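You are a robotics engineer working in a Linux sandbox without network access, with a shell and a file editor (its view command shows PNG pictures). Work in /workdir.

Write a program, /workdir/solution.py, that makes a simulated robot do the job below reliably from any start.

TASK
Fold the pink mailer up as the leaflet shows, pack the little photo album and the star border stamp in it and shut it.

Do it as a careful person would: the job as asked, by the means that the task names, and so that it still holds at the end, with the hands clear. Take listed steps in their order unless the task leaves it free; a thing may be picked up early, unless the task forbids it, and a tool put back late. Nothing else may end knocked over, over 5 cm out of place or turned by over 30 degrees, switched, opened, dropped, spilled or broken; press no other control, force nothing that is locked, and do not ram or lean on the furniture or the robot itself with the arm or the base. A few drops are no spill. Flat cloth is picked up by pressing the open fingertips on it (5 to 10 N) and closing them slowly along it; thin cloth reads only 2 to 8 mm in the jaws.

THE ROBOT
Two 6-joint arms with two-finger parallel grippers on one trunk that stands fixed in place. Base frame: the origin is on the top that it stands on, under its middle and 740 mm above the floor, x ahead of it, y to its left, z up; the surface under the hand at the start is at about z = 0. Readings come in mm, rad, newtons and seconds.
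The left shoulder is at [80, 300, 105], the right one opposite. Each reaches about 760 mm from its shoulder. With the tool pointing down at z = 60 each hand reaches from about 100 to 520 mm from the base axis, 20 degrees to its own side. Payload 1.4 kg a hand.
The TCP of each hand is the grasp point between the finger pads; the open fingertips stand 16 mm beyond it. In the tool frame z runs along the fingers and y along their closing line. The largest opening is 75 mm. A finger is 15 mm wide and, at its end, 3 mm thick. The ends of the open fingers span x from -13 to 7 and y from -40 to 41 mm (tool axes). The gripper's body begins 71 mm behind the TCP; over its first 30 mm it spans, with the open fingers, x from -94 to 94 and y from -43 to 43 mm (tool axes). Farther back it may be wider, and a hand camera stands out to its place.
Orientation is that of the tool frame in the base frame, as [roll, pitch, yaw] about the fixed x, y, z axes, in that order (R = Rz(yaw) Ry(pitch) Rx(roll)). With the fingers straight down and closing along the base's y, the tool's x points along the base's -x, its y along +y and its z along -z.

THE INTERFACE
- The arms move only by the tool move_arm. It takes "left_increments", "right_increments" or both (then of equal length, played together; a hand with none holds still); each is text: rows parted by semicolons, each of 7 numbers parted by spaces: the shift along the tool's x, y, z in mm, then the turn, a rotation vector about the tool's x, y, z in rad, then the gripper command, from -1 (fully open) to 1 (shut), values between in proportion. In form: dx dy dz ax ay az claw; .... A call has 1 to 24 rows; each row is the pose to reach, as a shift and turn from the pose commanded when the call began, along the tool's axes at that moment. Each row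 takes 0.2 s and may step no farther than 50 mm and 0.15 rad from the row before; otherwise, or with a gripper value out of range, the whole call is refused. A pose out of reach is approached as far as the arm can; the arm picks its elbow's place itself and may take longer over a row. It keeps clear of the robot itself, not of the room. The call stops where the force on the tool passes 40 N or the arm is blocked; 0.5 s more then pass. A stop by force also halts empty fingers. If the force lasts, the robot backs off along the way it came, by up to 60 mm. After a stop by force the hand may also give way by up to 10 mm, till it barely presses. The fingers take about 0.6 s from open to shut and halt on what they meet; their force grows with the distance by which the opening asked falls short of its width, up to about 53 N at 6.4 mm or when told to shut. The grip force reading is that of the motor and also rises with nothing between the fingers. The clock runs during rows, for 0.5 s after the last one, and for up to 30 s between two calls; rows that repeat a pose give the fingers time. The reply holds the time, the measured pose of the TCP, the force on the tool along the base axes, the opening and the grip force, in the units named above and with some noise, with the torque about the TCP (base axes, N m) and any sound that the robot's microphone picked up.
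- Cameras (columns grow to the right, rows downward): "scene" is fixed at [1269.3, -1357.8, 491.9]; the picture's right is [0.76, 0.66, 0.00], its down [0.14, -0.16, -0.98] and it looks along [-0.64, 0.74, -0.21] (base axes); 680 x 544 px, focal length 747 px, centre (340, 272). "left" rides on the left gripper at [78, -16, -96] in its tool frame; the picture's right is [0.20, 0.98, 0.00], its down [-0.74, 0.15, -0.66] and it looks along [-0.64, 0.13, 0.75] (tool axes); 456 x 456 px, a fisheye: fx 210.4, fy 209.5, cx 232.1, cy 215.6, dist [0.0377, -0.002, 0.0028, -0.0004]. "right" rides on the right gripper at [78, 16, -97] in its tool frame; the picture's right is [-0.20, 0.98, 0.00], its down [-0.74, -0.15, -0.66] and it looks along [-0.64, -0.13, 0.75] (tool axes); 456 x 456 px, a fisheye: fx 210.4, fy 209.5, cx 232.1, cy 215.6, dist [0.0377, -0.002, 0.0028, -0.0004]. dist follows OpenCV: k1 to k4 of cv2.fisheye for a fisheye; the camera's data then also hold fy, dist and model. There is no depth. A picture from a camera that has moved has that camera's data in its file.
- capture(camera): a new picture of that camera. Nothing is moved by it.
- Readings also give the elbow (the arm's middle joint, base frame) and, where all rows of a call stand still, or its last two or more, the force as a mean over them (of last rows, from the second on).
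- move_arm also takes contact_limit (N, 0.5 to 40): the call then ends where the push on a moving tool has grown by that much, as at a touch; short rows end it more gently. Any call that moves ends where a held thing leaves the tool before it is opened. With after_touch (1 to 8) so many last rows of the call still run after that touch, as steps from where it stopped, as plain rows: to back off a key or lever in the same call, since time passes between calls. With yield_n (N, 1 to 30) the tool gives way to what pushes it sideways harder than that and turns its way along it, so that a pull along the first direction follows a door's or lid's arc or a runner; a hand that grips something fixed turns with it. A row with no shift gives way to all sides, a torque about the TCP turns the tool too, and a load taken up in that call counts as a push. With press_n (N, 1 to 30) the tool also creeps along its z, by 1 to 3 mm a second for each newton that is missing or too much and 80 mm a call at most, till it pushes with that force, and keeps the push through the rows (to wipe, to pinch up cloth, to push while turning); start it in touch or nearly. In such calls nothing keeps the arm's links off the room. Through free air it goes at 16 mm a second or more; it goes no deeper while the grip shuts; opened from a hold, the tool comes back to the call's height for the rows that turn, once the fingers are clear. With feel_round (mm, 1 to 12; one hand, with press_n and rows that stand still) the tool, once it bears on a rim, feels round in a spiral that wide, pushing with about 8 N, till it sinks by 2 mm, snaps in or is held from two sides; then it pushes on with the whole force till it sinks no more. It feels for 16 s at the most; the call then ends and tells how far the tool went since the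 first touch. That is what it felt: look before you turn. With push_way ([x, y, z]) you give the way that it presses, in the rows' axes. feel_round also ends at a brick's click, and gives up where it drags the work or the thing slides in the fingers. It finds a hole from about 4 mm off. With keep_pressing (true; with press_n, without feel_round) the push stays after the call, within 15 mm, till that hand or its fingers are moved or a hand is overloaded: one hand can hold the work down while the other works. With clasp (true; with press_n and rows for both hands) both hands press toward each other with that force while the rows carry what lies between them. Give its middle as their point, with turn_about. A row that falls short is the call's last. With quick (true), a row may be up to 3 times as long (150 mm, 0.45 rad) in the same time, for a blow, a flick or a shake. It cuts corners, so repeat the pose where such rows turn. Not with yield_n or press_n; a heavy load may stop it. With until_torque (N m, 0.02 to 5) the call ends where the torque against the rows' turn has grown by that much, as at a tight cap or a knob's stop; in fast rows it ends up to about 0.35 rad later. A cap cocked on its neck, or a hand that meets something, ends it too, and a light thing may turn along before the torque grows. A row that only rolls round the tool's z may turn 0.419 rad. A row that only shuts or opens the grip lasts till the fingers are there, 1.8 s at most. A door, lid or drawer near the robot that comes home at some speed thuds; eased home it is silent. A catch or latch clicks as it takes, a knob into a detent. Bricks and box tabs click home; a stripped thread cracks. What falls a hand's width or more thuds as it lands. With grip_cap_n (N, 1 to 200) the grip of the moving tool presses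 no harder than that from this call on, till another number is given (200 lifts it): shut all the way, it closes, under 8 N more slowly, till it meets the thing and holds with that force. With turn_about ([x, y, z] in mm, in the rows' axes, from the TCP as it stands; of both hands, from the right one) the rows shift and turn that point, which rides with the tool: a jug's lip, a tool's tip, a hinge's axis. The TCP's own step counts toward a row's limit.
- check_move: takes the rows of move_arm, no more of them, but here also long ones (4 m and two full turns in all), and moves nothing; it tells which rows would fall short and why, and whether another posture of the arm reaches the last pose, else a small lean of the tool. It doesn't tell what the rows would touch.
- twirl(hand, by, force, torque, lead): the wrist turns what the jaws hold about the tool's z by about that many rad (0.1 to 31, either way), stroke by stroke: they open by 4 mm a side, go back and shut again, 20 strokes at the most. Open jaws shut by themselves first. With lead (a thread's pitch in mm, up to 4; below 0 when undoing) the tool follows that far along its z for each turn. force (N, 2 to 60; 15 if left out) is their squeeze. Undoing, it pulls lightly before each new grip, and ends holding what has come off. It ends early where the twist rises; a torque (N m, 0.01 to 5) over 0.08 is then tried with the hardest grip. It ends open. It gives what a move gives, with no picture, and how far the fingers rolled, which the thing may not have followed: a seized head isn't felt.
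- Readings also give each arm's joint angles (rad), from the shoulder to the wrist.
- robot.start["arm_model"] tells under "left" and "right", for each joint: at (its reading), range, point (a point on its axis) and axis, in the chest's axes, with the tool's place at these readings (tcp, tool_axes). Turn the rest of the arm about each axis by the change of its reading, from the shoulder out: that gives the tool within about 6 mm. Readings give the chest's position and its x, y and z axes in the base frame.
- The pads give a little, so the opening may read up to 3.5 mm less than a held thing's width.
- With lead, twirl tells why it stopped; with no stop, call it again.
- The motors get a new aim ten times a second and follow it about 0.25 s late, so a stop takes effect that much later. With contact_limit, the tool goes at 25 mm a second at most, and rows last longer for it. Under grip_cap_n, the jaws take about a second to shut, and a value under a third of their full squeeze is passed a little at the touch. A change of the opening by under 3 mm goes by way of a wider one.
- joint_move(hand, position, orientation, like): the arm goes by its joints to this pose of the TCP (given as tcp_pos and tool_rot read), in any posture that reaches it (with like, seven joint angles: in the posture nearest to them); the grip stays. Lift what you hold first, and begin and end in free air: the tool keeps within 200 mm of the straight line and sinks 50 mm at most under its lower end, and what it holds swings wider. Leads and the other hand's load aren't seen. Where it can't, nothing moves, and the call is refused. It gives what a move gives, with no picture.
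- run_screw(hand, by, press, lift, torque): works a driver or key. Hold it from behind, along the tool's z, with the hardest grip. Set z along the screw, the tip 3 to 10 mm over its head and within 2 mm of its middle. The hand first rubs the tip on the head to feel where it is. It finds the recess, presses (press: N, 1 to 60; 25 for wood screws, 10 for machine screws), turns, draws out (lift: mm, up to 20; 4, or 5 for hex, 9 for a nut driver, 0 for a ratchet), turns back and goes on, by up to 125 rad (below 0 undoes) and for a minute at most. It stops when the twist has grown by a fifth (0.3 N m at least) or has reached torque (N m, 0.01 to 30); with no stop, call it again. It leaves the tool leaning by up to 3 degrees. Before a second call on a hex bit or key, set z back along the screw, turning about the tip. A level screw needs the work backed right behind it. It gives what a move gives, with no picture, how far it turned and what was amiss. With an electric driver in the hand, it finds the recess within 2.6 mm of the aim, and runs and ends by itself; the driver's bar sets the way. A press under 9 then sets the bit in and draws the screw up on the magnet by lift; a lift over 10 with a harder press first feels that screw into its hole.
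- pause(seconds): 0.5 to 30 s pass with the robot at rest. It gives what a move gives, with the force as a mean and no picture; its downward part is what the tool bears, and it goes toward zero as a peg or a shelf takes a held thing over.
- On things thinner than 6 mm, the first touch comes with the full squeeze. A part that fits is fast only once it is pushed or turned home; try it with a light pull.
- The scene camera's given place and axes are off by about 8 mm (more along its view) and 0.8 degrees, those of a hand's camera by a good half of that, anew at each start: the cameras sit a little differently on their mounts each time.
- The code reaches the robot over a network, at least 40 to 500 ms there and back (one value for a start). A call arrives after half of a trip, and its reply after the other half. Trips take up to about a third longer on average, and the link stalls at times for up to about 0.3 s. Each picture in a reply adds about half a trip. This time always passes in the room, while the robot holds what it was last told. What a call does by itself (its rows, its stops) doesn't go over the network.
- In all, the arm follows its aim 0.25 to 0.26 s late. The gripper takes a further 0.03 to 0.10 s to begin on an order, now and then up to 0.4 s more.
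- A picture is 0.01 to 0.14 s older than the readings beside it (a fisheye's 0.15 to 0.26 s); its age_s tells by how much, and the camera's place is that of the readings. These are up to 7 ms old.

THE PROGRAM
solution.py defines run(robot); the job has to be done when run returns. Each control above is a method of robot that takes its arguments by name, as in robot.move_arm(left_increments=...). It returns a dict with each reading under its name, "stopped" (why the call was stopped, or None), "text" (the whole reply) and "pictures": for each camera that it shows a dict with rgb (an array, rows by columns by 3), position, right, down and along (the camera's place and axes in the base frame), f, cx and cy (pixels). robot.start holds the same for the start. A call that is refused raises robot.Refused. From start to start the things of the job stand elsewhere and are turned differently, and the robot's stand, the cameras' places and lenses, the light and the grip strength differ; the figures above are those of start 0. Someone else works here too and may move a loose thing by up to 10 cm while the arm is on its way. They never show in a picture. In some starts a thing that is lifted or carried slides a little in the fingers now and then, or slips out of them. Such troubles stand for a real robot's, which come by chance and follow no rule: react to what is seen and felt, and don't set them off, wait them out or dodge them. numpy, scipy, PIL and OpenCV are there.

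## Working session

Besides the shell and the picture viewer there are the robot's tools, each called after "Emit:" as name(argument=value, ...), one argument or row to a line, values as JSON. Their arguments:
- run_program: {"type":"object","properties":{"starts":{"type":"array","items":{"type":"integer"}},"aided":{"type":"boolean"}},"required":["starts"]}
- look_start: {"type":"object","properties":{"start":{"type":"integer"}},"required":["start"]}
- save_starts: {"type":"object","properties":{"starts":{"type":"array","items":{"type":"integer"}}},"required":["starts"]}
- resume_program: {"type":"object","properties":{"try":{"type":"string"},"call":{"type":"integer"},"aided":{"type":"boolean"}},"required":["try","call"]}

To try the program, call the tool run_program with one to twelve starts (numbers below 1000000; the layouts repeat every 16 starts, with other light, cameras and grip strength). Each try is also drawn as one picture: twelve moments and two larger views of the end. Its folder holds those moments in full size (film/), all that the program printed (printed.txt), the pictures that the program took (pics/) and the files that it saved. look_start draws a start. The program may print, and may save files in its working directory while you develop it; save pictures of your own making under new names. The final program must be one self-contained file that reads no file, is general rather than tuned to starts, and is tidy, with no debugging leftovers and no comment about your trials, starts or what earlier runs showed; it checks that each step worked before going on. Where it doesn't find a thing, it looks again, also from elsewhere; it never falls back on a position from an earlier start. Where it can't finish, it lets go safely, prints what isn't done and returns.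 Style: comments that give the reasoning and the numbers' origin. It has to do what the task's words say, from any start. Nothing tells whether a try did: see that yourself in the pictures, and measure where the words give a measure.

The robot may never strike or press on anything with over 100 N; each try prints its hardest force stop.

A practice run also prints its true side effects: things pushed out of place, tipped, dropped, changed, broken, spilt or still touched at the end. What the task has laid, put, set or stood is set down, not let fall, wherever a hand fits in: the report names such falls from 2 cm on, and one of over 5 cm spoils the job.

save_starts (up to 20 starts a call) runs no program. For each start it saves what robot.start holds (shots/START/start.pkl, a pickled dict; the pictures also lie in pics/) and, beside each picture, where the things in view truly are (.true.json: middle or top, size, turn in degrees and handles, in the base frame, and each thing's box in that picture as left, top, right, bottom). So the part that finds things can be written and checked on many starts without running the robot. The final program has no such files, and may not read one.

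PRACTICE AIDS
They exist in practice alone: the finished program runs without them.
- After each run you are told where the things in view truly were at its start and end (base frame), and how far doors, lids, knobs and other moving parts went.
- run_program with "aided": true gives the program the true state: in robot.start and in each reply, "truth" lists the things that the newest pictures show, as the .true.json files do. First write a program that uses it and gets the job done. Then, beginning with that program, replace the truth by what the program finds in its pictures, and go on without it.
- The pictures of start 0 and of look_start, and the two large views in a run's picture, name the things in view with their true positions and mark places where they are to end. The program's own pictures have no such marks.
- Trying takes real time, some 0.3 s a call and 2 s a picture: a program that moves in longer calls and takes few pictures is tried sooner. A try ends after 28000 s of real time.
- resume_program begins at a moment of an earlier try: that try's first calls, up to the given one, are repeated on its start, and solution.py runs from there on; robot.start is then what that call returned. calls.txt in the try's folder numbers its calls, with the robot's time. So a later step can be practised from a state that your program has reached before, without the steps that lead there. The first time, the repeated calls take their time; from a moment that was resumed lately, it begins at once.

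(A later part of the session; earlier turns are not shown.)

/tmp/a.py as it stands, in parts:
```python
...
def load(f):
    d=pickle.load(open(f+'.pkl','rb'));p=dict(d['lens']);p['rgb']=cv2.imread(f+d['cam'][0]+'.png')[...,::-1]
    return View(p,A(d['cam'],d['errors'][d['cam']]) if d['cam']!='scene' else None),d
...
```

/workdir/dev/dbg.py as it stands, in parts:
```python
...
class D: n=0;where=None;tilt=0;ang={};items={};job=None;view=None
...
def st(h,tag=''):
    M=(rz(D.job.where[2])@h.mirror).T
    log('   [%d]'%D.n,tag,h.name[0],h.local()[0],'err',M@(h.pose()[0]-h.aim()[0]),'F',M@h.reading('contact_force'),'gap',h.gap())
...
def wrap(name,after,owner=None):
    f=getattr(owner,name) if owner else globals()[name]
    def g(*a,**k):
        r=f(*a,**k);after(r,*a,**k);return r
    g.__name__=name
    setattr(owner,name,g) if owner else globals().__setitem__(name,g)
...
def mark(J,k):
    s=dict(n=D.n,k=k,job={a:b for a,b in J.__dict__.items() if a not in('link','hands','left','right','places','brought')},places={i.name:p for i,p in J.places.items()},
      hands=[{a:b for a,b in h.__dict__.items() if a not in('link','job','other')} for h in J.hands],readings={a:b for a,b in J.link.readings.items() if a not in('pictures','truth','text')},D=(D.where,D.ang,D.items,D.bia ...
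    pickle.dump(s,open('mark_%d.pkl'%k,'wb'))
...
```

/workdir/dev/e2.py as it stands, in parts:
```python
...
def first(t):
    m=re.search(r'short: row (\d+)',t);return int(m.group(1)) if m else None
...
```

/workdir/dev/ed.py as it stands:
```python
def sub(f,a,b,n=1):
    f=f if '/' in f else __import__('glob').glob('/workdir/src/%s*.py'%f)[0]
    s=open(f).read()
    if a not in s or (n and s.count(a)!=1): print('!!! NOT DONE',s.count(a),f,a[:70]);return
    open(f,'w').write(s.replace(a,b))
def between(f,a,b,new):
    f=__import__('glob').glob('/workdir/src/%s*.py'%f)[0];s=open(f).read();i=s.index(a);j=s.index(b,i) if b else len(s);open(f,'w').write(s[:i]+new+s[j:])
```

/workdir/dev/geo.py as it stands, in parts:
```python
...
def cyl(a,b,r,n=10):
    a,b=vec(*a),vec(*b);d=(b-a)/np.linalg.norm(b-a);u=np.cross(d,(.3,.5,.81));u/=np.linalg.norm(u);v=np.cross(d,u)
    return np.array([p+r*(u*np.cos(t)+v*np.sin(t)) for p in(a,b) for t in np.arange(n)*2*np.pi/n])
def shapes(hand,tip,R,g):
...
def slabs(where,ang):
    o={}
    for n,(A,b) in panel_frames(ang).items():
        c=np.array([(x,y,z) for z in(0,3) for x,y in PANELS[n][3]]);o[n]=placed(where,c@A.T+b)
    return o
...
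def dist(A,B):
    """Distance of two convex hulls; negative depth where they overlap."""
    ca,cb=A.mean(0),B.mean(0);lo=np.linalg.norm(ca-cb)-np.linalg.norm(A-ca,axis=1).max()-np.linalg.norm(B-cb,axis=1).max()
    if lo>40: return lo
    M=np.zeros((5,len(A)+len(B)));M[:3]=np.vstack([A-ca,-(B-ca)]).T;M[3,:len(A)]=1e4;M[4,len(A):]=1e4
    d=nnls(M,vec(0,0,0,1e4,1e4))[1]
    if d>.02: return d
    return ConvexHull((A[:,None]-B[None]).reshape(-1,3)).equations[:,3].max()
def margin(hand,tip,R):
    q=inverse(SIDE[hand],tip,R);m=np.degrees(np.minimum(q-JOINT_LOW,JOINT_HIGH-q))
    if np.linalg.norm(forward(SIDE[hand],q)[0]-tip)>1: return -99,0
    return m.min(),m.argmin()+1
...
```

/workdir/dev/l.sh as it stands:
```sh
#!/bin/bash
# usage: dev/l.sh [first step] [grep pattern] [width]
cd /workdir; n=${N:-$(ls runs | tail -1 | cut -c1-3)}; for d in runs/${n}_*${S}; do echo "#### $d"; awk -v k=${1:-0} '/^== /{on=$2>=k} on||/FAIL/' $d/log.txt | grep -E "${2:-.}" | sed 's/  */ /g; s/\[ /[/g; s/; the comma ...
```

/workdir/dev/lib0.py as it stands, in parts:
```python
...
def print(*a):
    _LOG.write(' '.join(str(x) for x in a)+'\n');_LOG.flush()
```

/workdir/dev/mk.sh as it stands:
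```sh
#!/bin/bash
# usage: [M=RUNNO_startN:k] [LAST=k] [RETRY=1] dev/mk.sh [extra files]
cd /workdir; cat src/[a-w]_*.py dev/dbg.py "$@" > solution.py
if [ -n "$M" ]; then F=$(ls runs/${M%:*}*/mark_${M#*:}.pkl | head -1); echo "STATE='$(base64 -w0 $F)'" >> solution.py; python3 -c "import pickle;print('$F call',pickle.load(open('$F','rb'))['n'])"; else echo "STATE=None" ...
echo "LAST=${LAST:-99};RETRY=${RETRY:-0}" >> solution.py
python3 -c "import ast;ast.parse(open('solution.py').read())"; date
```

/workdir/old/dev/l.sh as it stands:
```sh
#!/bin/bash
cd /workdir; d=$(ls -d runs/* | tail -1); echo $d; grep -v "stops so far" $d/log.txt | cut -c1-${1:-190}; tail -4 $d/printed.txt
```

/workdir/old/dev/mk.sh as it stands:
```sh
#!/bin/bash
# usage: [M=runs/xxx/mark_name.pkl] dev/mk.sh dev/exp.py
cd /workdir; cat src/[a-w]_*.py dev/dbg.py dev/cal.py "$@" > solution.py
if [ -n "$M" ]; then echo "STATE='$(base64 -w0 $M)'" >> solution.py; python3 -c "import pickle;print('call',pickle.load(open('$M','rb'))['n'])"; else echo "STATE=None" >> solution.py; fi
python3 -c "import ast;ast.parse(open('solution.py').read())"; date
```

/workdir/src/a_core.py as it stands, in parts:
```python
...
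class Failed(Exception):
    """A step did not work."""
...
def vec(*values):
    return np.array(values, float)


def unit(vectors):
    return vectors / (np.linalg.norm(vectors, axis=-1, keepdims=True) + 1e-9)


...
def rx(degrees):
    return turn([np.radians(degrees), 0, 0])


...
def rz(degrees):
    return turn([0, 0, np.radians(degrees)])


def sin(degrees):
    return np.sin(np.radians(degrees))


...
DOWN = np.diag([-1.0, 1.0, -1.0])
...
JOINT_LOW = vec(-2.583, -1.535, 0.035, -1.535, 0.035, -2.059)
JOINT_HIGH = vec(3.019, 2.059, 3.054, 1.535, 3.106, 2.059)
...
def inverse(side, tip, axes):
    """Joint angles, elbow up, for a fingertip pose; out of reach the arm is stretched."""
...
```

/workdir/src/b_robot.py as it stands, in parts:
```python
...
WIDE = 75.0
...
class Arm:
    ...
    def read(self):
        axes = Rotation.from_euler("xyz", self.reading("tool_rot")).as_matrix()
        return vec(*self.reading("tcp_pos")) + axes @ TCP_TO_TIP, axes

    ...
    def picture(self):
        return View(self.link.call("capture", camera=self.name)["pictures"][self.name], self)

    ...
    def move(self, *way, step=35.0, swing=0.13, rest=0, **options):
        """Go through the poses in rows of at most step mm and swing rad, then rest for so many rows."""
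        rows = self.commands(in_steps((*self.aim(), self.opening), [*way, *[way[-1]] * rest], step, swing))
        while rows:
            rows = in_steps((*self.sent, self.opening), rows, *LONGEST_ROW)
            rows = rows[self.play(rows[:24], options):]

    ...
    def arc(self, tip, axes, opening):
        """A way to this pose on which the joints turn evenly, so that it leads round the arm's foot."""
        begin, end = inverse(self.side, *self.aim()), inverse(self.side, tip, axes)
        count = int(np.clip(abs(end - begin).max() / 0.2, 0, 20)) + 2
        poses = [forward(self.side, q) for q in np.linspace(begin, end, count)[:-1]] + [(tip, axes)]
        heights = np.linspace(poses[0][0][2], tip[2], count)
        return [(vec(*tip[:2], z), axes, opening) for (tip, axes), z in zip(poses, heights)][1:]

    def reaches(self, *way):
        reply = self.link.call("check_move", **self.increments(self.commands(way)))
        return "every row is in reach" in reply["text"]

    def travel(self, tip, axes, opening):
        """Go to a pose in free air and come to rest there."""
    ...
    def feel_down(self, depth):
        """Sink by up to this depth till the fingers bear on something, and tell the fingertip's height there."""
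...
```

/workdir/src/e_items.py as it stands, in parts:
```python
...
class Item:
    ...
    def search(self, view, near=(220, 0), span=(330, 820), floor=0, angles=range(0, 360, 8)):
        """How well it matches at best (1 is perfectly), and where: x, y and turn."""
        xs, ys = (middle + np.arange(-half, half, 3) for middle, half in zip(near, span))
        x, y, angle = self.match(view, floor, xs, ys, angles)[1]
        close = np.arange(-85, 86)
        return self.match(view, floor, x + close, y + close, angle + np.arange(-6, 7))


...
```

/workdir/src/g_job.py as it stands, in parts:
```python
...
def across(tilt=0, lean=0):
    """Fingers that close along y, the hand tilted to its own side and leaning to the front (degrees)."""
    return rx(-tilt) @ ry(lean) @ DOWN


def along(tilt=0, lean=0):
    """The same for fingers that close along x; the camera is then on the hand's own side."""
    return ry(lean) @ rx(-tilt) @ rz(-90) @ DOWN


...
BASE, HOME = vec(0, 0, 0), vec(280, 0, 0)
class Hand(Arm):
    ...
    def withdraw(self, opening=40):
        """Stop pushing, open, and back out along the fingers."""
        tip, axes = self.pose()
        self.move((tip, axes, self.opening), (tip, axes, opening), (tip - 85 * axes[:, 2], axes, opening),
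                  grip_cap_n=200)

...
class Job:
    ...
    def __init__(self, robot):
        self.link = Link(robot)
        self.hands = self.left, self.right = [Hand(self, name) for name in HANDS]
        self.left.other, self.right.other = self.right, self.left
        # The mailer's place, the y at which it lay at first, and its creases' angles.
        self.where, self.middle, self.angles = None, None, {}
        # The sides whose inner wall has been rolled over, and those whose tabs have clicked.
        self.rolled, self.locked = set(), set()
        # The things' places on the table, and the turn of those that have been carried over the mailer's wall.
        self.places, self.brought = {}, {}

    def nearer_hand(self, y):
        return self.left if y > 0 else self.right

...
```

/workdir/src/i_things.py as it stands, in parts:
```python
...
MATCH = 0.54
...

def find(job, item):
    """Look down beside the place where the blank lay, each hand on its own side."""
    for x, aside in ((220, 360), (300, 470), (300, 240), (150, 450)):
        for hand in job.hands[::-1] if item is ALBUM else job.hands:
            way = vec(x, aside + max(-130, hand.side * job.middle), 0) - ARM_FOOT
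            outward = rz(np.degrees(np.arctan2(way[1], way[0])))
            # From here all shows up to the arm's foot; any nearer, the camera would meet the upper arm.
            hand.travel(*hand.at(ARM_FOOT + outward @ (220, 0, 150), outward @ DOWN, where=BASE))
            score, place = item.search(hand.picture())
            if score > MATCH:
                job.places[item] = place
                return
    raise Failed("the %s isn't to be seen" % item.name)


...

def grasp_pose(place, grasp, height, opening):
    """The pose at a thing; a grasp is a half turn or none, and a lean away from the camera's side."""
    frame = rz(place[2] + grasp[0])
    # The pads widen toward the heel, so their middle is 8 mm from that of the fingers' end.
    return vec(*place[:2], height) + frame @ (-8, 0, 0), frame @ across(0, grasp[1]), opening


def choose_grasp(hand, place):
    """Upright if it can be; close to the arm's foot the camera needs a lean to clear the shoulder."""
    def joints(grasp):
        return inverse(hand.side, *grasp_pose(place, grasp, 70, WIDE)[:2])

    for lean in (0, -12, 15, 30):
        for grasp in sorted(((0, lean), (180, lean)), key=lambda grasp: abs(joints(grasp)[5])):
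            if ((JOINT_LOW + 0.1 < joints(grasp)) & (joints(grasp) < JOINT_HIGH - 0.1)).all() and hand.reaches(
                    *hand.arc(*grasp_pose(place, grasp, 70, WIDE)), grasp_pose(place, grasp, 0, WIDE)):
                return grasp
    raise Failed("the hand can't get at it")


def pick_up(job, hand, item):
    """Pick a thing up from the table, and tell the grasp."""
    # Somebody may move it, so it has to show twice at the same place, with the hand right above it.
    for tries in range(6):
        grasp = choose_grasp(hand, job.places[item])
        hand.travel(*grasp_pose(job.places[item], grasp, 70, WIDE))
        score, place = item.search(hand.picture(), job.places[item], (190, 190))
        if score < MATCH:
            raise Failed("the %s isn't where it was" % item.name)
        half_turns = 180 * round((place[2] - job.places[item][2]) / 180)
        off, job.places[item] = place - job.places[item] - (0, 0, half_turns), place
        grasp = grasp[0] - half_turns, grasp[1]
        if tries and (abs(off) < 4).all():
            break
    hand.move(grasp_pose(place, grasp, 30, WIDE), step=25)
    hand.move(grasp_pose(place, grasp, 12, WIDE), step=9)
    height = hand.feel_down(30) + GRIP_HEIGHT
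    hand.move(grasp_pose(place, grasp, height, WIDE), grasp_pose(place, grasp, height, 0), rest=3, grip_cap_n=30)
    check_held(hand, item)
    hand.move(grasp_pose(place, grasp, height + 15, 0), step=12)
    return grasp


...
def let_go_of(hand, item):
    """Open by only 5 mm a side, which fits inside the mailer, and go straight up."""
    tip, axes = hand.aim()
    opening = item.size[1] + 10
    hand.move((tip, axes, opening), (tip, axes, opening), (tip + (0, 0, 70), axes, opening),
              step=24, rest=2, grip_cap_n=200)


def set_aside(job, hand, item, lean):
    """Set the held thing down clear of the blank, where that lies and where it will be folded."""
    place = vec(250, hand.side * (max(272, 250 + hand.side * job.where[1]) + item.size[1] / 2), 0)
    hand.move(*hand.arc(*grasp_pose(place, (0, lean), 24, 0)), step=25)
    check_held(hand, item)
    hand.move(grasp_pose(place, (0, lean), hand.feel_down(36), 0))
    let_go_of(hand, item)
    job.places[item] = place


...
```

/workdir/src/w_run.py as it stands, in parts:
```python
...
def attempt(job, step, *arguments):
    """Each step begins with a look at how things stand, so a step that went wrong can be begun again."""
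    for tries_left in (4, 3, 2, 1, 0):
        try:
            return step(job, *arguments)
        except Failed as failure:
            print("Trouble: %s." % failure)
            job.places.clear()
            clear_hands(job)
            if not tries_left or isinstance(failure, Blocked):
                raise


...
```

View /tmp/m.png

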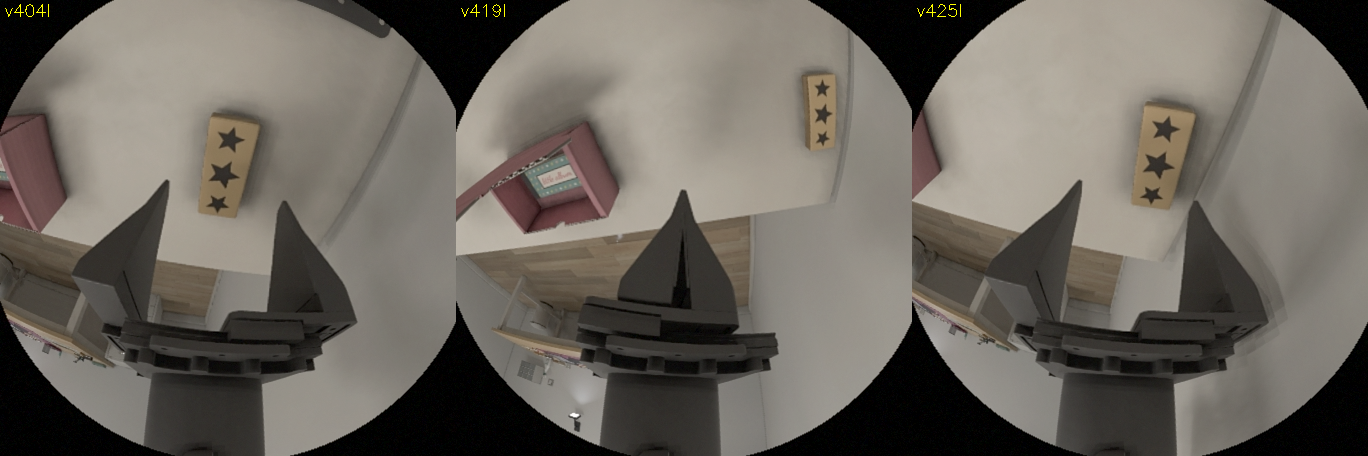

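```bash
cd /workdir && cat dev/geo.py; cat src/e_items.py; cat dev/ed.py
```

```text
import glob,itertools,pickle,json
for f in sorted(glob.glob('/workdir/src/[a-w]_*.py')): exec(open(f).read())
from scipy.spatial import ConvexHull
np.set_printoptions(precision=1,suppress=True,linewidth=200)
def box(x,y,z): return np.array(list(itertools.product(x,y,z)),float)
def cyl(a,b,r,n=10):
    a,b=vec(*a),vec(*b);d=(b-a)/np.linalg.norm(b-a);u=np.cross(d,(.3,.5,.81));u/=np.linalg.norm(u);v=np.cross(d,u)
    return np.array([p+r*(u*np.cos(t)+v*np.sin(t)) for p in(a,b) for t in np.arange(n)*2*np.pi/n])
def shapes(hand,tip,R,g):
    s=SIDE[hand];S={}
    for k in(1,-1):
        f=np.vstack([box((-6,7),(0,2.5),[0]),box((-34,7),(0,8),[-28]),box((-55,7),(0,17),[-51]),box((-55,7),(0,22),[-64])])
        S['fin%+d'%k]=(f+(0,g/2,0))*(1,k,1)
        S['arm%+d'%k]=(np.vstack([box((-55,0),(0,10),[-51]),box((-97,0),(0,10),[-64])])+(0,g/2,0))*(1,k,1)
    S['body']=box((-94,7),(-45,45),(-68,-94));S['plug']=box((-94,-70),(-15,15),(-90,-118))
    S['motor']=cyl((-44,0,-90),(-44,0,-200),30)
    S['j5']=cyl((-44,0,-182),(-44,0,-183),32)
    S['stalk']=cyl((-15,0,-122),(78,-16*s,-117),5)
    S['cam']=box((70,98),(-16*s-14,-16*s+12),(-105,-133))
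    S={k:v@R.T+tip for k,v in S.items()}
    q=inverse(s,tip,R);pl=turn([0,0,-s*q[0]]);sl=vec(q[1],q[1]+q[2]-FOREARM_BEND,q[1]+q[2]+q[3]);P=[ARM_FOOT*(1,s,1)+pl@vec(20,0,105)]
    for l,a in zip((UPPER_ARM,FOREARM,WRIST_LINK),sl): P.append(P[-1]+pl@vec(l*np.sin(a),0,l*np.cos(a)))
    out=pl@vec(-np.cos(sl[2]),0,np.sin(sl[2]))
    S['j5']=cyl(P[3]+30*out,P[3]+90*out,31)
    S['j4']=cyl(P[2]-35*pl[:,1],P[2]+35*pl[:,1],32)
    up=pl@vec(-np.cos(sl[1]+FOREARM_BEND),0,np.sin(sl[1]+FOREARM_BEND))
    S['fore']=cyl(P[1]+60*up,P[2],30);S['upper']=cyl(P[0],P[1],35)
    return S
def slabs(where,ang):
    o={}
    for n,(A,b) in panel_frames(ang).items():
        c=np.array([(x,y,z) for z in(0,3) for x,y in PANELS[n][3]]);o[n]=placed(where,c@A.T+b)
    return o
from scipy.optimize import nnls
def dist(A,B):
    """Distance of two convex hulls; negative depth where they overlap."""
    ca,cb=A.mean(0),B.mean(0);lo=np.linalg.norm(ca-cb)-np.linalg.norm(A-ca,axis=1).max()-np.linalg.norm(B-cb,axis=1).max()
    if lo>40: return lo
    M=np.zeros((5,len(A)+len(B)));M[:3]=np.vstack([A-ca,-(B-ca)]).T;M[3,:len(A)]=1e4;M[4,len(A):]=1e4
    d=nnls(M,vec(0,0,0,1e4,1e4))[1]
    if d>.02: return d
    return ConvexHull((A[:,None]-B[None]).reshape(-1,3)).equations[:,3].max()
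def margin(hand,tip,R):
    q=inverse(SIDE[hand],tip,R);m=np.degrees(np.minimum(q-JOINT_LOW,JOINT_HIGH-q))
    if np.linalg.norm(forward(SIDE[hand],q)[0]-tip)>1: return -99,0
    return m.min(),m.argmin()+1
def nm(n): return n if isinstance(n,str) else n[0].replace('front ','f').replace('back ','b')+'+-'[n[1]<0]
import re
def report(where,ang,poses,lim=8,tag='',skip='^$'):
    B=slabs(where,ang);B['mast']=cyl((-10,0,0),(-10,0,85),55,16);B['pole']=cyl((-10,0,80),(-110,0,500),20);B['leaflet']=box((-300,-100),(-600,600),(0,300));SS={h:shapes(h,*p) for h,p in poses.items()};o=[]
    for h,S in SS.items():
        m,j=margin(h,*poses[h][:2])
        if m<8: o.append('%s J%d %.0f'%(h[0],j,m))
        for k,v in S.items():
            if v[:,2].min()<lim and not k.startswith('fin'): o.append('%s.%s/table %.0f'%(h[0],k,v[:,2].min()))
            for n,b in B.items():
                d=dist(v,b)
                if d<lim: o.append('%s.%s/%s %.0f'%(h[0],k,nm(n),d))
    if len(SS)==2:
        d,a,b=min((dist(u,v),a,b) for a,u in SS['left'].items() for b,v in SS['right'].items())
        w=np.linalg.norm(np.subtract(*[p[0]-p[1]@vec(44,0,167) for p in poses.values()]))
        o.append('| arms %s/%s %.0f wr %.0f'%(a,b,d,w))
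    print(tag,' '.join(x for x in o if not re.search(skip,x)))
def along_x(h): return rz(-90*SIDE[h])@DOWN
def Wp(w,p,R,g=0,at=vec(0,0,0)): M=rz(w[2]);return placed(w,p)-M@R@at,M@R,g
def overlay(im,view,S,col,sc=1):
    for v in S.values():
        p=view.pixels(v)*sc+(sc-1)/2
        if abs(p).max()<5000: cv2.polylines(im,[cv2.convexHull(np.round(p).astype(np.int32))],True,col,1,cv2.LINE_AA)


# ---------------------------------------------------------------- the things to pack

# Only contrasts are compared, so any light grey stands for the table.
TABLE_GREY = 165.0


class Item:
    """A flat block, known by its size in mm and the patches of colour on its top."""

    def __init__(self, name, size, patches):
        self.name, self.size, self.patches = name, size, patches

    def painted(self, angle, cell):
        """Its top view on the table; a patch is its middle's x, its length and width, and its colour."""
        half = abs(rz(angle)[:2, :2]) @ self.size[:2] / 2 + 8
        xs, ys = (cell * np.arange(-int(h / cell), int(h / cell) + 1) for h in half)
        x, y = np.moveaxis(np.stack(np.meshgrid(xs, ys, indexing="ij"), -1) @ rz(angle)[:2, :2], -1, 0)
        rgb = np.full((*x.shape, 3), TABLE_GREY)
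        for middle, length, width, colour in self.patches:
            cover = np.clip(np.minimum(length / 2 - abs(x - middle), width / 2 - abs(y)) / cell + 0.5, 0, 1)
            rgb += cover[..., None] * (colour - rgb)
        return rgb

    def match(self, view, floor, xs, ys, angles):
        """The best correlation on this grid and its place, for the thing lying at the height of floor."""
        cell, seen = xs[1] - xs[0], contrasts(view.from_above(xs, ys, floor + self.size[2]))
        best = -1, None
        for angle in angles:
            model = self.painted(angle, cell)
            # Off the table, anything may show round it.
            mask = np.uint8((model != TABLE_GREY).any(2)) if floor else None
            scores = cv2.matchTemplate(seen, contrasts(model), cv2.TM_CCOEFF_NORMED, mask=mask)
            _, score, _, (j, i) = cv2.minMaxLoc(np.where(abs(scores) <= 1, scores, 0))
            if score > best[0]:
                best = score, vec(xs[i + model.shape[0] // 2], ys[j + model.shape[1] // 2], angle)
        return best

    def search(self, view, near=(220, 0), span=(330, 820), floor=0, angles=range(0, 360, 8)):
        """How well it matches at best (1 is perfectly), and where: x, y and turn."""
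        xs, ys = (middle + np.arange(-half, half, 3) for middle, half in zip(near, span))
        x, y, angle = self.match(view, floor, xs, ys, angles)[1]
        close = np.arange(-85, 86)
        return self.match(view, floor, x + close, y + close, angle + np.arange(-6, 7))


def contrasts(rgb):
    """Brightness and two colour differences as logarithms, so that light and colour cast only add to them."""
    mix = np.float32([[0.3, 3, 0], [0.4, -3, 3], [0.3, 0, -3]])
    return cv2.GaussianBlur(np.log(np.float32(rgb) + 40) @ mix, (0, 0), 0.7)


# Sizes and colours are measured on top views: a teal album with spine and label, a wooden stamp with stars.
ALBUM = Item("album", vec(121, 52, 20),
             [(0, 121, 52, (85, 125, 120)), (-53.5, 14, 52, (40, 38, 40)), (8, 68, 22, (170, 155, 150))])
STAMP = Item("stamp", vec(100, 40, 21),
             [(0, 100, 40, (170, 140, 95)),
              *((x, size, size, (60, 57, 55)) for x, size in ((-34, 13), (0, 16), (34, 13)))])
def sub(f,a,b,n=1):
    f=f if '/' in f else __import__('glob').glob('/workdir/src/%s*.py'%f)[0]
    s=open(f).read()
    if a not in s or (n and s.count(a)!=1): print('!!! NOT DONE',s.count(a),f,a[:70]);return
    open(f,'w').write(s.replace(a,b))
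def between(f,a,b,new):
    f=__import__('glob').glob('/workdir/src/%s*.py'%f)[0];s=open(f).read();i=s.index(a);j=s.index(b,i) if b else len(s);open(f,'w').write(s[:i]+new+s[j:])
```

```bash
cd /workdir && cat > /tmp/t.py <<'E'
exec(open('/workdir/dev/geo.py').read())
ang={'front':88,'back':88}
for s in(1,-1):
    for k in('outer','top','inner','front ear','back ear'): ang[k,s]=90
B=slabs(vec(278,0,0),ang)
def ev(tip,R,g=0):
    S=shapes('left',tip,R,g);h='left'
    mast=min((dist(v,m)) for a,v in S.items() if a not in('upper','fore','j4') for m in(S['upper'],cyl((60,300,0),(60,300,130),45)))
    box_=min(dist(v,b) for v in S.values() for b in B.values())
    return margin('left',tip,R)[0],mast,max(v[:,1].max() for v in S.values())-tip[1],box_
for name,R,R2 in(('across',across(-25),across(-10)),('along',along(-30),along(-10)),('45',rx(28)@rz(-45)@DOWN,rx(10)@rz(-45)@DOWN)):
    print(name)
    for y in(290,330,390,480,600,690):
        print(y,' | '.join('%3.0f %3.0f %3.0f %3.0f'%ev(vec(x,y,21),R2 if y==290 else R) for x in(100,150,200,250,300,360)))
print('upright widths')
for a in(0,30,60,90,120,150,180,210,240,270,300,330):
    p=grasp_pose(vec(250,330,a),(0,0),20,75);print(a,'%3.0f %3.0f %3.0f'%ev(*p)[:3],(abs(rz(a))@(94,43,0))[1].round())
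E
python3 /tmp/t.py
```

```text
across
290  15 -12 110  45 |  24  -8  74  41 |  29   4  55  41 |  32  45  42  44 |  32  60  42  52 |  29  42  41  70
330  13 -16  67  55 |  24 -25  32  41 |  30  -6  12  42 |  32  40  12  53 |  32  58  12  51 |  29  42  12  79
390  19 -14  12 105 |  25 -29  12  96 |  33  -8  12  84 |  39  39  12  72 |  38  63  12  60 |  34  47  12  46
480  21  49  12  63 |  27  52  12  76 |  35  41  12  78 |  44  60  12  75 |  46  45  12  68 |  41  48  12  59
600  37  66  16  78 |  42  74  13  83 |  49  78  12  85 |  55  83  12  84 |  50  86  12  81 |  43  96  12  76
690  42 108  17 102 |  49 115  15 102 |  56 123  14 100 |  53 127  12  98 |  48 132  12  96 |  40 138  12  91
along
290  13 -28 168  43 |  21   4 118  20 |  27  43  79  40 |  31  41  78  41 |  32  43  78  40 |  31  71  78  42
330  14 -45  72  43 |  21   1  41   1 |  27  44  32  16 |  31  48  32  42 |  32  45  32  42 |  31  64  32  51
390   7 -50  50  79 |  16   0  32  58 |  23  41  32  46 |  32  42  32  48 |  39  40  32  60 |  37  69  32  44
480 -28   2  32  51 |  -5  25  32  83 |   5  41  32  85 |  11  68  32  79 |  14  54  32  70 |  17  80  32  58
600 -51  46  32  59 | -37  51  32  71 | -27  60  32  78 | -18  73  32  80 | -11  89  32  78 |  -5 111  32  73
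690 -54  85  32  92 | -45  89  32  92 | -37  97  32  93 | -30 109  32  92 | -23 122  32  90 | -17 142  32  86
45
290  16 -35 138  42 |  24 -24  92  44 |  29  10  62  41 |  32  42  47  41 |  32  56  47  42 |  29  45  47  68
330  15 -37  71  27 |  23 -28  35  19 |  29   7   9  42 |  32  43   9  47 |  32  53   9  44 |  30  83   9  71
390  15 -26   9  54 |  21  15   9  60 |  29  43   9  62 |  38  56   9  69 |  39  55   9  56 |  36  50   9  41
480  13  33   9  67 |  19  40   9  82 |  27  48   9  81 |  37  43   9  75 |  48  58   9  66 |  45  80   9  55
600   2  53   9  69 |  13  60   9  77 |  22  72   9  81 |  29  86   9  81 |  35 103   9  78 |  40 127   9  72
690  -4  93   9  95 |   4  99   9  95 |  12 109   9  95 |  18 122   9  93 |  24 137   9  91 |  30 158   9  86
upright widths
0  33  31  60 43.0
30  33  41  90 84.0
60  33  47 108 103.0
90  32  42 103 94.0
120  18  54 108 103.0
150 -15  47  90 84.0
180 -51  44  60 43.0
210 -36  44  75 84.0
240  -2  49 100 103.0
270  30  44  98 94.0
300  32  45  83 103.0
330  33  45  55 84.0
```

```bash
cd /workdir && cat > /tmp/e.py <<'E'
exec(open('dev/ed.py').read())
sub('i','''def pick_up(job, hand, item):''','''def draw_in(job, hand, item):
    """A thing that has been moved outward may now lie by a wall, so a hand tilted inward slides it back."""
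    place = job.places[item]
    # The upright gripper's half sizes are 94 and 43 mm. The folding itself takes 390 mm to each side.
    breadth = abs(place[1]) + (abs(rz(place[2])) @ (94, 43, 0))[1]
    excess = breadth - job.room.setdefault(item, max(390, breadth + 15))
    top, slide = vec(*place[:2], item.size[2]), (excess + 30) * unit((HOME - place) * (1, 1, 0))
    tilted, steep = (hand.mirror @ rx(tilt) @ rz(-45) @ DOWN @ hand.mirror for tilt in (28, 18))
    above = top + (0, 0, 50), tilted, 0
    if excess > 0 and hand.reaches(*hand.arc(*above), (top, tilted, 0), (top + slide, steep, 0)):
        hand.travel(*above)
        hand.move((top + (0, 0, 14), tilted, 0), step=20)
        top[2] = hand.feel_down(30) - 4
        hand.move((top + slide, steep, 0), step=12, rest=1)
        hand.withdraw(0)
        job.places[item] = place + slide


def pick_up(job, hand, item):''')
sub('i','''        grasp = choose_grasp(hand, job.places[item])
''','''        draw_in(job, hand, item)
        grasp = choose_grasp(hand, job.places[item])
''')
sub('g','''        self.places, self.brought = {}, {}
''','''        self.places, self.brought = {}, {}
        # How far to the side there is room for the gripper, going by where each thing lay at first.
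        self.room = {}
''')
sub('w','for tries_left in (4, 3, 2, 1, 0):','for tries_left in reversed(range(8)):')
sub('dev/dbg.py',"'places','brought')","'places','brought','room')")
E
python3 /tmp/e.py; cat > dev/x.py <<'E'
D.trace=[]
wrap('draw_in',lambda r,j,h,i:st(h,'drawn %s'%j.places[i]))
E
M=063_start38:12 RETRY=1 dev/mk.sh dev/x.py
```

```text
runs/063_start38/mark_12.pkl call 395
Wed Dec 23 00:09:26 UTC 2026
```

```bash
cd /workdir && cat > /tmp/e.py <<'E'
exec(open('dev/ed.py').read())
sub('i','''    # The upright gripper's half sizes are 94 and 43 mm. The folding itself takes 390 mm to each side.
    breadth = abs(place[1]) + (abs(rz(place[2])) @ (94, 43, 0))[1]
    excess = breadth - job.room.setdefault(item, max(390, breadth + 15))
''','''    excess = breadth(place) - job.room[item]
''')
sub('i','''def find(job, item):''','''def breadth(place):
    """How far to the side the upright gripper, with its half sizes of 94 and 43 mm, reaches at a thing."""
    return abs(place[1]) + (abs(rz(place[2])) @ (94, 43, 0))[1]


def find(job, item):''')
sub('i','''                job.places[item] = place
                return
''','''                job.places[item] = place
                # The folding itself takes 390 mm to each side.
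                job.room.setdefault(item, max(390, breadth(place) + 20))
                return
''')
E
python3 /tmp/e.py; M=063_start38:12 RETRY=1 dev/mk.sh dev/x.py
```

```text
runs/063_start38/mark_12.pkl call 395
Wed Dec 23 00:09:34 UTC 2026
```

Emit:
resume_program(
  try="063_start38",
  call=395,
)

```text
start 38: the program ran to its end; ended at 786 s after 8 calls; force stops 0; side effects: none; picture: runs/064_start38/film.png
truly, at the start (base frame, mm): pink mailer middle [246.0, -171.0, 2.0], turned 80.0 degrees; little photo album middle [334.0, -546.0, 10.0], turned -24.0 degrees; pink mailer inside top [242.0, -171.0, 3.0], turned 80.0 degrees; star border stamp middle [223.0, 124.0, 11.0], turned -39.0 degrees; pink mailer left inner wall middle [214.0, -358.0, 2.0], turned to 0.0 degrees (shut 90.0, open 0.0); pink mailer left wall top middle [220.0, -324.0, 2.0], turned to 0.0 degrees (shut 90.0, open 0.0); pink mailer left outer wall middle [226.0, -289.0, 2.0], turned to -0.0 degrees (shut 90.0, open 0.0); pink mailer left back ear middle [142.0, -265.0, 2.0], turned to 0.0 degrees (shut 90.0, open 0.0); pink mailer left front ear middle [313.0, -294.0, 2.0], turned to -0.0 degrees (shut 90.0, open 0.0); pink mailer right inner wall middle [279.0, 15.0, 2.0], turned to 0.0 degrees (shut 90.0, open 0.0); pink mailer left lid wing middle [57.0, -240.0, 2.0], turned to 0.0 degrees (shut 90.0, open 0.0); pink mailer right wall top middle [273.0, -19.0, 2.0], turned to 0.0 degrees (shut 90.0, open 0.0); pink mailer right outer wall middle [267.0, -53.0, 2.0], turned to -0.0 degrees (shut 90.0, open 0.0); pink mailer right front ear middle [350.0, -78.0, 2.0], turned to -0.0 degrees (shut 90.0, open 0.0); pink mailer back wall middle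 [159.0, -156.0, 2.0], turned to -0.0 degrees (shut 90.0, open 0.0); pink mailer front wall middle [332.0, -186.0, 2.0], turned to 0.0 degrees (shut 90.0, open 0.0)
truly, at the end (base frame, mm): pink mailer middle [274.0, 4.0, 2.0], turned 91.0 degrees; little photo album middle [270.0, 8.0, 13.0], turned 91.0 degrees; star border stamp middle [251.0, 293.0, 11.0], turned 1.0 degrees; pink mailer right lid wing middle [209.0, 103.0, 120.0], turned to 0.2 degrees (shut 90.0, open 0.0); pink mailer left lid wing middle [213.0, -98.0, 120.0], turned to 1.1 degrees (shut 90.0, open 0.0); pink mailer right wall top middle [272.0, 89.0, 65.0], turned to 87.8 degrees (shut 90.0, open 0.0); pink mailer left wall top middle [275.0, -82.0, 65.0], turned to 85.5 degrees (shut 90.0, open 0.0); pink mailer right outer wall middle [272.0, 92.0, 33.0], turned to 89.5 degrees (shut 90.0, open 0.0); pink mailer left outer wall middle [275.0, -85.0, 33.0], turned to 89.6 degrees (shut 90.0, open 0.0); pink mailer right inner wall middle [272.0, 85.0, 34.0], turned to 91.5 degrees (shut 90.0, open 0.0); pink mailer left inner wall middle [275.0, -78.0, 34.0], turned to 93.8 degrees (shut 90.0, open 0.0); pink mailer right back ear middle [239.0, 88.0, 33.0], turned to 89.5 degrees (shut 90.0, open 0.0); pink mailer left back ear middle [242.0, -82.0, 33.0], turned to 89.5 degrees (shut 90.0, open 0.0); pink mailer lid middle [211.0, 2.0, 119.0], turned to 0.0 degrees (shut 90.0, open 0.0); pink mailer tuck flap middle [206.0, 2.0, 202.0], turned to 0.0 degrees (shut 90.0, open 0.0); pink mailer front wall middle [331.0, 5.0, 33.0], turned to 88.3 degrees (shut 90.0, open 0.0)
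truly, parts that move: pink mailer left inner wall turns from 90 (shut) to 0 (open) degrees: 0 at the start, 0 to 112 on the way, 93.8 at the end; pink mailer left wall top turns from 90 (shut) to 0 (open) degrees: 0 at the start, -0.1 to 99 on the way, 85.5 at the end; pink mailer left outer wall turns from 90 (shut) to 0 (open) degrees: -0 at the start, -1.5 to 90.4 on the way, 89.6 at the end; pink mailer left back ear turns from 90 (shut) to 0 (open) degrees: 0 at the start, -30 to 147.5 on the way, 89.5 at the end; pink mailer left front ear turns from 90 (shut) to 0 (open) degrees: -0 at the start, -0 to 150.8 on the way, 89.5 at the end; pink mailer right inner wall turns from 90 (shut) to 0 (open) degrees: 0 at the start, -0.1 to 109.5 on the way, 91.5 at the end; pink mailer left lid wing turns from 90 (shut) to 0 (open) degrees: 0 at the start, 0 to 1.5 on the way, 1.1 at the end; pink mailer right wall top turns from 90 (shut) to 0 (open) degrees: 0 at the start, -0.4 to 98.9 on the way, 87.8 at the end
```

```bash
cd /workdir && dev/l.sh; python3 -c "
import pickle;print(pickle.load(open('runs/063_start38/mark_12.pkl','rb'))['places'])"
```

```text
#### runs/064_start38
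== 12 pack stamp call 395 t=779
[399] fit l [275 3.6 0.9] s 0.74 B=87 F=89
FAIL KeyError(<<run_path>.Item object at 0x7f35a05d5bd0>) [('attempt', 1689), ('pack', 1176), ('lay_in', 1134)]
[403] end None 
{'album': array([ 327., -545.,  336.]), 'stamp': array([250., 292.,   0.])}
```

```bash
cd /workdir && sed -i 's/^    J.link.readings.update(s\[.readings.\]);/    J.room={i:max(390,breadth(p)+20) for i,p in J.places.items()}\n&/' dev/dbg.py && M=063_start38:12 RETRY=1 dev/mk.sh dev/x.py && grep -c "J.room" solution.py
```

```text
runs/063_start38/mark_12.pkl call 395
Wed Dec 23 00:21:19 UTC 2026
1
```

Emit:
resume_program(
  try="063_start38",
  call=395,
)

```text
start 38: the program ran to its end; ended at 1045 s after 204 calls; force stops 0; side effects: none; picture: runs/065_start38/film.png
truly, at the start (base frame, mm): pink mailer middle [246.0, -171.0, 2.0], turned 80.0 degrees; little photo album middle [334.0, -546.0, 10.0], turned -24.0 degrees; pink mailer inside top [242.0, -171.0, 3.0], turned 80.0 degrees; star border stamp middle [223.0, 124.0, 11.0], turned -39.0 degrees; pink mailer left inner wall middle [214.0, -358.0, 2.0], turned to 0.0 degrees (shut 90.0, open 0.0); pink mailer left wall top middle [220.0, -324.0, 2.0], turned to 0.0 degrees (shut 90.0, open 0.0); pink mailer left outer wall middle [226.0, -289.0, 2.0], turned to -0.0 degrees (shut 90.0, open 0.0); pink mailer left back ear middle [142.0, -265.0, 2.0], turned to 0.0 degrees (shut 90.0, open 0.0); pink mailer left front ear middle [313.0, -294.0, 2.0], turned to -0.0 degrees (shut 90.0, open 0.0); pink mailer right inner wall middle [279.0, 15.0, 2.0], turned to 0.0 degrees (shut 90.0, open 0.0); pink mailer left lid wing middle [57.0, -240.0, 2.0], turned to 0.0 degrees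 (shut 90.0, open 0.0); pink mailer right wall top middle [273.0, -19.0, 2.0], turned to 0.0 degrees (shut 90.0, open 0.0); pink mailer right outer wall middle [267.0, -53.0, 2.0], turned to -0.0 degrees (shut 90.0, open 0.0); pink mailer right front ear middle [350.0, -78.0, 2.0], turned to -0.0 degrees (shut 90.0, open 0.0); pink mailer back wall middle [159.0, -156.0, 2.0], turned to -0.0 degrees (shut 90.0, open 0.0); pink mailer front wall middle [332.0, -186.0, 2.0], turned to 0.0 degrees (shut 90.0, open 0.0)
truly, at the end (base frame, mm): pink mailer middle [274.0, 4.0, 2.0], turned 91.0 degrees; little photo album middle [270.0, 8.0, 13.0], turned 91.0 degrees; star border stamp middle [256.0, 391.0, 11.0], turned 5.0 degrees; pink mailer right lid wing middle [209.0, 103.0, 120.0], turned to 0.2 degrees (shut 90.0, open 0.0); pink mailer left lid wing middle [213.0, -98.0, 120.0], turned to 1.1 degrees (shut 90.0, open 0.0); pink mailer right wall top middle [272.0, 89.0, 65.0], turned to 87.8 degrees (shut 90.0, open 0.0); pink mailer left wall top middle [275.0, -82.0, 65.0], turned to 85.5 degrees (shut 90.0, open 0.0); pink mailer right outer wall middle [272.0, 92.0, 33.0], turned to 89.5 degrees (shut 90.0, open 0.0); pink mailer left outer wall middle [275.0, -85.0, 33.0], turned to 89.6 degrees (shut 90.0, open 0.0); pink mailer right inner wall middle [272.0, 85.0, 34.0], turned to 91.5 degrees (shut 90.0, open 0.0); pink mailer left inner wall middle [275.0, -78.0, 34.0], turned to 93.8 degrees (shut 90.0, open 0.0); pink mailer right back ear middle [239.0, 88.0, 33.0], turned to 89.5 degrees (shut 90.0, open 0.0); pink mailer left back ear middle [242.0, -82.0, 33.0], turned to 89.5 degrees (shut 90.0, open 0.0); pink mailer lid middle [211.0,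 2.0, 119.0], turned to 0.0 degrees (shut 90.0, open 0.0); pink mailer tuck flap middle [206.0, 2.0, 202.0], turned to 0.0 degrees (shut 90.0, open 0.0); pink mailer front wall middle [331.0, 5.0, 33.0], turned to 88.3 degrees (shut 90.0, open 0.0)
truly, parts that move: pink mailer left inner wall turns from 90 (shut) to 0 (open) degrees: 0 at the start, 0 to 93.8 on the way, 93.8 at the end; pink mailer left wall top turns from 90 (shut) to 0 (open) degrees: 0 at the start, 0 to 85.5 on the way, 85.5 at the end; pink mailer left outer wall turns from 90 (shut) to 0 (open) degrees: -0 at the start, -0 to 89.6 on the way, 89.6 at the end; pink mailer left back ear turns from 90 (shut) to 0 (open) degrees: 0 at the start, 0 to 89.5 on the way, 89.5 at the end; pink mailer left front ear turns from 90 (shut) to 0 (open) degrees: -0 at the start, -0 to 89.5 on the way, 89.5 at the end; pink mailer right inner wall turns from 90 (shut) to 0 (open) degrees: 0 at the start, 0 to 91.5 on the way, 91.5 at the end; pink mailer left lid wing turns from 90 (shut) to 0 (open) degrees: 0 at the start, 0 to 1.1 on the way, 1.1 at the end; pink mailer right wall top turns from 90 (shut) to 0 (open) degrees: 0 at the start, 0 to 87.8 on the way, 87.8 at the end
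Trouble: the stamp isn't between the fingers.
Trouble: a move was stopped in row 2 (left hand): the arm was blocked.
Trouble: a move was stopped in row 4 (left hand): the arm was blocked (forearm on something outside).
```

```bash
cd /workdir && dev/l.sh
```

```text
#### runs/065_start38
== 12 pack stamp call 395 t=779
[399] fit l [275 3.5 0.9] s 0.73 B=87 F=89
 [400] drawn [250 292 0] l [31.1 224.6 139.3] err [2.4 0.6 -0.7] F [1.7 -0.8 0.6] gap 0.0
[403] stamp 0.79 [249 293 0] true None
 [403] drawn [249 293 0] l [-29.1 288.4 70.2] err [-0.9 -0.6 0.1] F [0.8 0.5 0.3] gap 74.9
[406] stamp 0.79 [249 293 0] true None
 [413] felt 2.3 l [-29.6 289.1 0.5] err [-0.4 -0.9 3.5] F [1.5 -2.4 14.8] gap 74.8
[418] fit l [275.1 3.5 0.8] s 0.74 B=87 F=89
[421] stamp 0.80 [258 387 186] true None
 [429] felt 25.6 l [-12.3 386.6 24.6] err [-0.7 2.9 4.6] F [-0.3 -1.8 7.4] gap 0.0
 [431] drawn [262.5 307.5 186 ] l [-8 279.1 101.8] err [0.1 0.6 -0.7] F [-1 0.6 -1 ] gap 0.0
[434] stamp 0.65 [255.5 386.5 6 ] true None
 [442] felt 25.6 l [-14.9 386.8 24.7] err [-0.8 3.5 4.6] F [1.2 -3 8.1] gap 0.0
 [444] drawn [260.5 307.6 6 ] l [-9.9 278.8 102 ] err [-0 0.7 -0.5] F [-0.6 0.4 -0.8] gap 0.0
[447] stamp 0.63 [255.5 386.6 6 ] true None
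 [455] felt 25.7 l [-15.1 385 24.8] err [-1.1 1.6 4.8] F [0.4 -1.1 7.5] gap 0.0
 [457] drawn [260.5 307.6 6 ] l [-10.9 279.3 101.3] err [-0 1.2 -1.2] F [-0.4 0.1 -0.1] gap 0.0
[460] stamp 0.64 [255.5 386.6 6 ] true None
 [468] felt 25.8 l [-15.5 386.3 24.7] err [-1.4 3 4.7] F [0.2 -4.2 8.7] gap 0.0
 [470] drawn [260.5 307.6 6 ] l [-10.9 279.1 102.2] err [-0.2 -0.3 -0.7] F [0.4 0.4 -1.6] gap 0.0
[473] stamp 0.63 [255.5 386.6 6 ] true None
 [482] felt 25.4 l [-16.1 388.2 24.2] err [-2 4.9 7.2] F [0.8 -3.3 9.9] gap 0.1
 [484] drawn [260.5 307.6 6 ] l [-11.6 279.3 102.1] err [-0.8 1.2 -0.5] F [0.2 -0.1 -0.9] gap 0.1
[487] stamp 0.62 [255.5 387.6 6 ] true None
 [495] felt 25.6 l [-15.8 386.1 24.8] err [-1.8 1.8 4.8] F [-0.1 -1.4 6.6] gap 0.0
 [497] drawn [260.6 307.6 6 ] l [-12.6 278.9 101.8] err [-0.8 0.7 -0.7] F [0.9 -0.1 -0.7] gap 0.0
[500] stamp 0.62 [254.6 386.6 6 ] true None
 [501] the left forearm leant on something, up to 26 N
 [502] the left forearm leant on something, up to 34 N
 [502] stopped in row 2 (left hand): the arm was blocked
 [503] the left forearm leant on something, up to 22 N
 [503] stopped in row 5 (left hand): the arm was blocked
[508] fit l [274.9 3.4 0.8] s 0.74 B=87 F=89
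[511] stamp 0.80 [258 388 185] true None
 [519] felt 25.7 l [-11.8 388 24.7] err [-0.5 3.3 4.7] F [-0.4 -2.5 8 ] gap 0.0
 [521] drawn [262.5 309.1 185 ] l [-9 281.7 101.5] err [-0.4 1.4 -0.3] F [-0.5 0.2 -1.4] gap 0.0
[524] stamp 0.65 [255.5 387.1 6 ] true None
 [532] felt 25.5 l [-14.8 386.6 24.6] err [-1 2.7 4.6] F [-0.4 -0.7 7.7] gap 0.0
 [534] drawn [260.5 307.6 6 ] l [-10.1 279.4 101.1] err [0.7 0.9 -1.5] F [-0.1 0.1 -0.9] gap 0.0
[537] stamp 0.63 [254.5 388.6 6 ] true None
 [545] felt 25.4 l [-16.5 388.2 24.6] err [-1.8 2.8 4.5] F [-0.4 -1.4 7.3] gap 0.2
 [547] drawn [259.8 307.6 6 ] l [-11.8 280 101.8] err [-0.5 1 -0.9] F [-0.9 1.3 -1.8] gap 0.2
[550] stamp 0.62 [254.8 387.6 6 ] true None
 [558] felt 25.4 l [-15.9 387.4 24.6] err [-1.5 3 4.5] F [0.1 -2 7.6] gap 0.0
 [560] drawn [260 307.6 6 ] l [-11.9 280.5 102.4] err [-0.1 1.4 -0.2] F [-0.2 0.3 -0.1] gap 0.0
[563] stamp 0.61 [255 388.6 6 ] true None
 [572] felt 25.4 l [-16.2 390 24.3] err [-1.9 4.6 7.2] F [-0.4 -4.1 10.9] gap 0.0
 [574] drawn [260.2 307.6 6 ] l [-11.6 279.3 102.1] err [0.2 1.5 -0.6] F [0.3 -0.1 -0.4] gap 0.0
[577] stamp 0.62 [254.2 388.6 6 ] true None
 [586] felt 25.6 l [-17.4 390.3 24.5] err [-2.3 4.9 7.4] F [0.4 -3.5 10.4] gap 0.2
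 [588] drawn [259.6 307.6 6 ] l [-13.9 279 102.4] err [-1.4 1.1 -0.4] F [-0.2 0.2 -0.4] gap 0.2
[591] stamp 0.61 [254.6 389.6 6 ] true None
 [592] the left forearm leant on something, up to 16 N
 [592] stopped in row 4 (left hand): the arm was blocked (forearm on something outside)
 [593] the left forearm leant on something, up to 18 N
 [593] stopped in row 4 (left hand): the arm was blocked
FAIL Blocked('a move was stopped in row 4 (left hand): the arm was blocked (forearm on something outside)') [('attempt', 1689), ('pack', 1176), ('lay_in', 1134)]
[599] end None 
Trouble: the stamp isn't between the fingers.
Trouble: a move was stopped in row 2 (left hand): the arm was blocked.
Trouble: a move was stopped in row 4 (left hand): the arm was blocked (forearm on something outside).
```

```bash
cd /workdir && cat > /tmp/e.py <<'E'
exec(open('dev/ed.py').read())
between('i','def grasp_pose(','    hand.move(grasp_pose(place, grasp, 30, WIDE), step=25)','''def grasp_pose(place, grasp, height, opening):
    """The pose at a thing; a grasp is a half turn or none, a lean away from the camera, and a tilt to the right."""
    half_turn, lean, tilt = grasp
    frame = rz(place[2] + half_turn)
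    # The pads widen toward the heel, so their middle is 8 mm from that of the fingers' end.
    return vec(*place[:2], height) + frame @ (-8, 0, 0), rx(tilt) @ frame @ across(0, lean), opening


def choose_grasp(hand, place, tilt=0):
    """Without a lean if it can be; close to the arm's foot the camera needs one to clear the shoulder."""
    def joints(grasp):
        return inverse(hand.side, *grasp_pose(place, grasp, 70, WIDE)[:2])

    for slant in ((0, tilt), (-12, tilt), (0, 0), (15, 0), (30, 0)):
        for grasp in sorted(((0, *slant), (180, *slant)), key=lambda grasp: abs(joints(grasp)[5])):
            if ((JOINT_LOW + 0.1 < joints(grasp)) & (joints(grasp) < JOINT_HIGH - 0.1)).all() and hand.reaches(
                    *hand.arc(*grasp_pose(place, grasp, 70, WIDE)), grasp_pose(place, grasp, 0, WIDE)):
                return grasp
    raise Failed("the hand can't get at it")


def draw_in(job, hand, item, length):
    """Bring a thing inward with a tilted hand, which needs no more room than its own fingers do."""
    place, opening = job.places[item], item.size[1] + 20
    # At 17 degrees across the thing, both fingers still meet its sides.
    grasp = choose_grasp(hand, place, hand.side * (17 + 10 * abs(sin(place[2]))))
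    hand.travel(*grasp_pose(place, grasp, 70, opening))
    hand.move(grasp_pose(place, grasp, 20, opening), step=15)
    height = hand.feel_down(30) - 1
    hand.move(grasp_pose(place, grasp, height, 0), rest=3, grip_cap_n=30)
    job.places[item] = nearer = place + length * unit((HOME - place) * (1, 1, 0))
    hand.move(grasp_pose(place, grasp, height + 8, 0), grasp_pose(nearer, grasp, height + 8, 0),
              grasp_pose(nearer, grasp, height + 1, 0), step=15)
    let_go_of(hand, item)


def pick_up(job, hand, item):
    """Pick a thing up from the table, and tell the grasp's half turn and lean."""
    # Somebody may move it, so it has to show twice at the same place, with the hand right above it.
    for tries in range(6):
        # What has been moved outward may now lie by a wall.
        excess = breadth(job.places[item]) - job.room[item]
        if excess > 0:
            draw_in(job, hand, item, excess + 35)
        grasp = choose_grasp(hand, job.places[item])
        hand.travel(*grasp_pose(job.places[item], grasp, 70, WIDE))
        score, place = item.search(hand.picture(), job.places[item], (190, 190))
        if score < MATCH:
            raise Failed("the %s isn't where it was" % item.name)
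        half_turns = 180 * round((place[2] - job.places[item][2]) / 180)
        off, job.places[item] = place - job.places[item] - (0, 0, half_turns), place
        grasp = grasp[0] - half_turns, *grasp[1:]
        if tries and (abs(off) < 4).all():
            break
    else:
        raise Failed("the %s doesn't lie still" % item.name)
''')
sub('i','''    return grasp


def check_held''','''    return grasp[:2]


def check_held''')
sub('i','(0, lean), 24','(0, lean, 0), 24')
sub('i','(0, lean), hand.feel','(0, lean, 0), hand.feel')
E
python3 /tmp/e.py; cat > dev/x.py <<'E'
D.trace=[]
wrap('draw_in',lambda r,j,h,i,l:st(h,'drawn %s'%j.places[i]))
E
M=063_start38:12 RETRY=1 dev/mk.sh dev/x.py
```

```text
runs/063_start38/mark_12.pkl call 395
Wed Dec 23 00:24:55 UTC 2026
```

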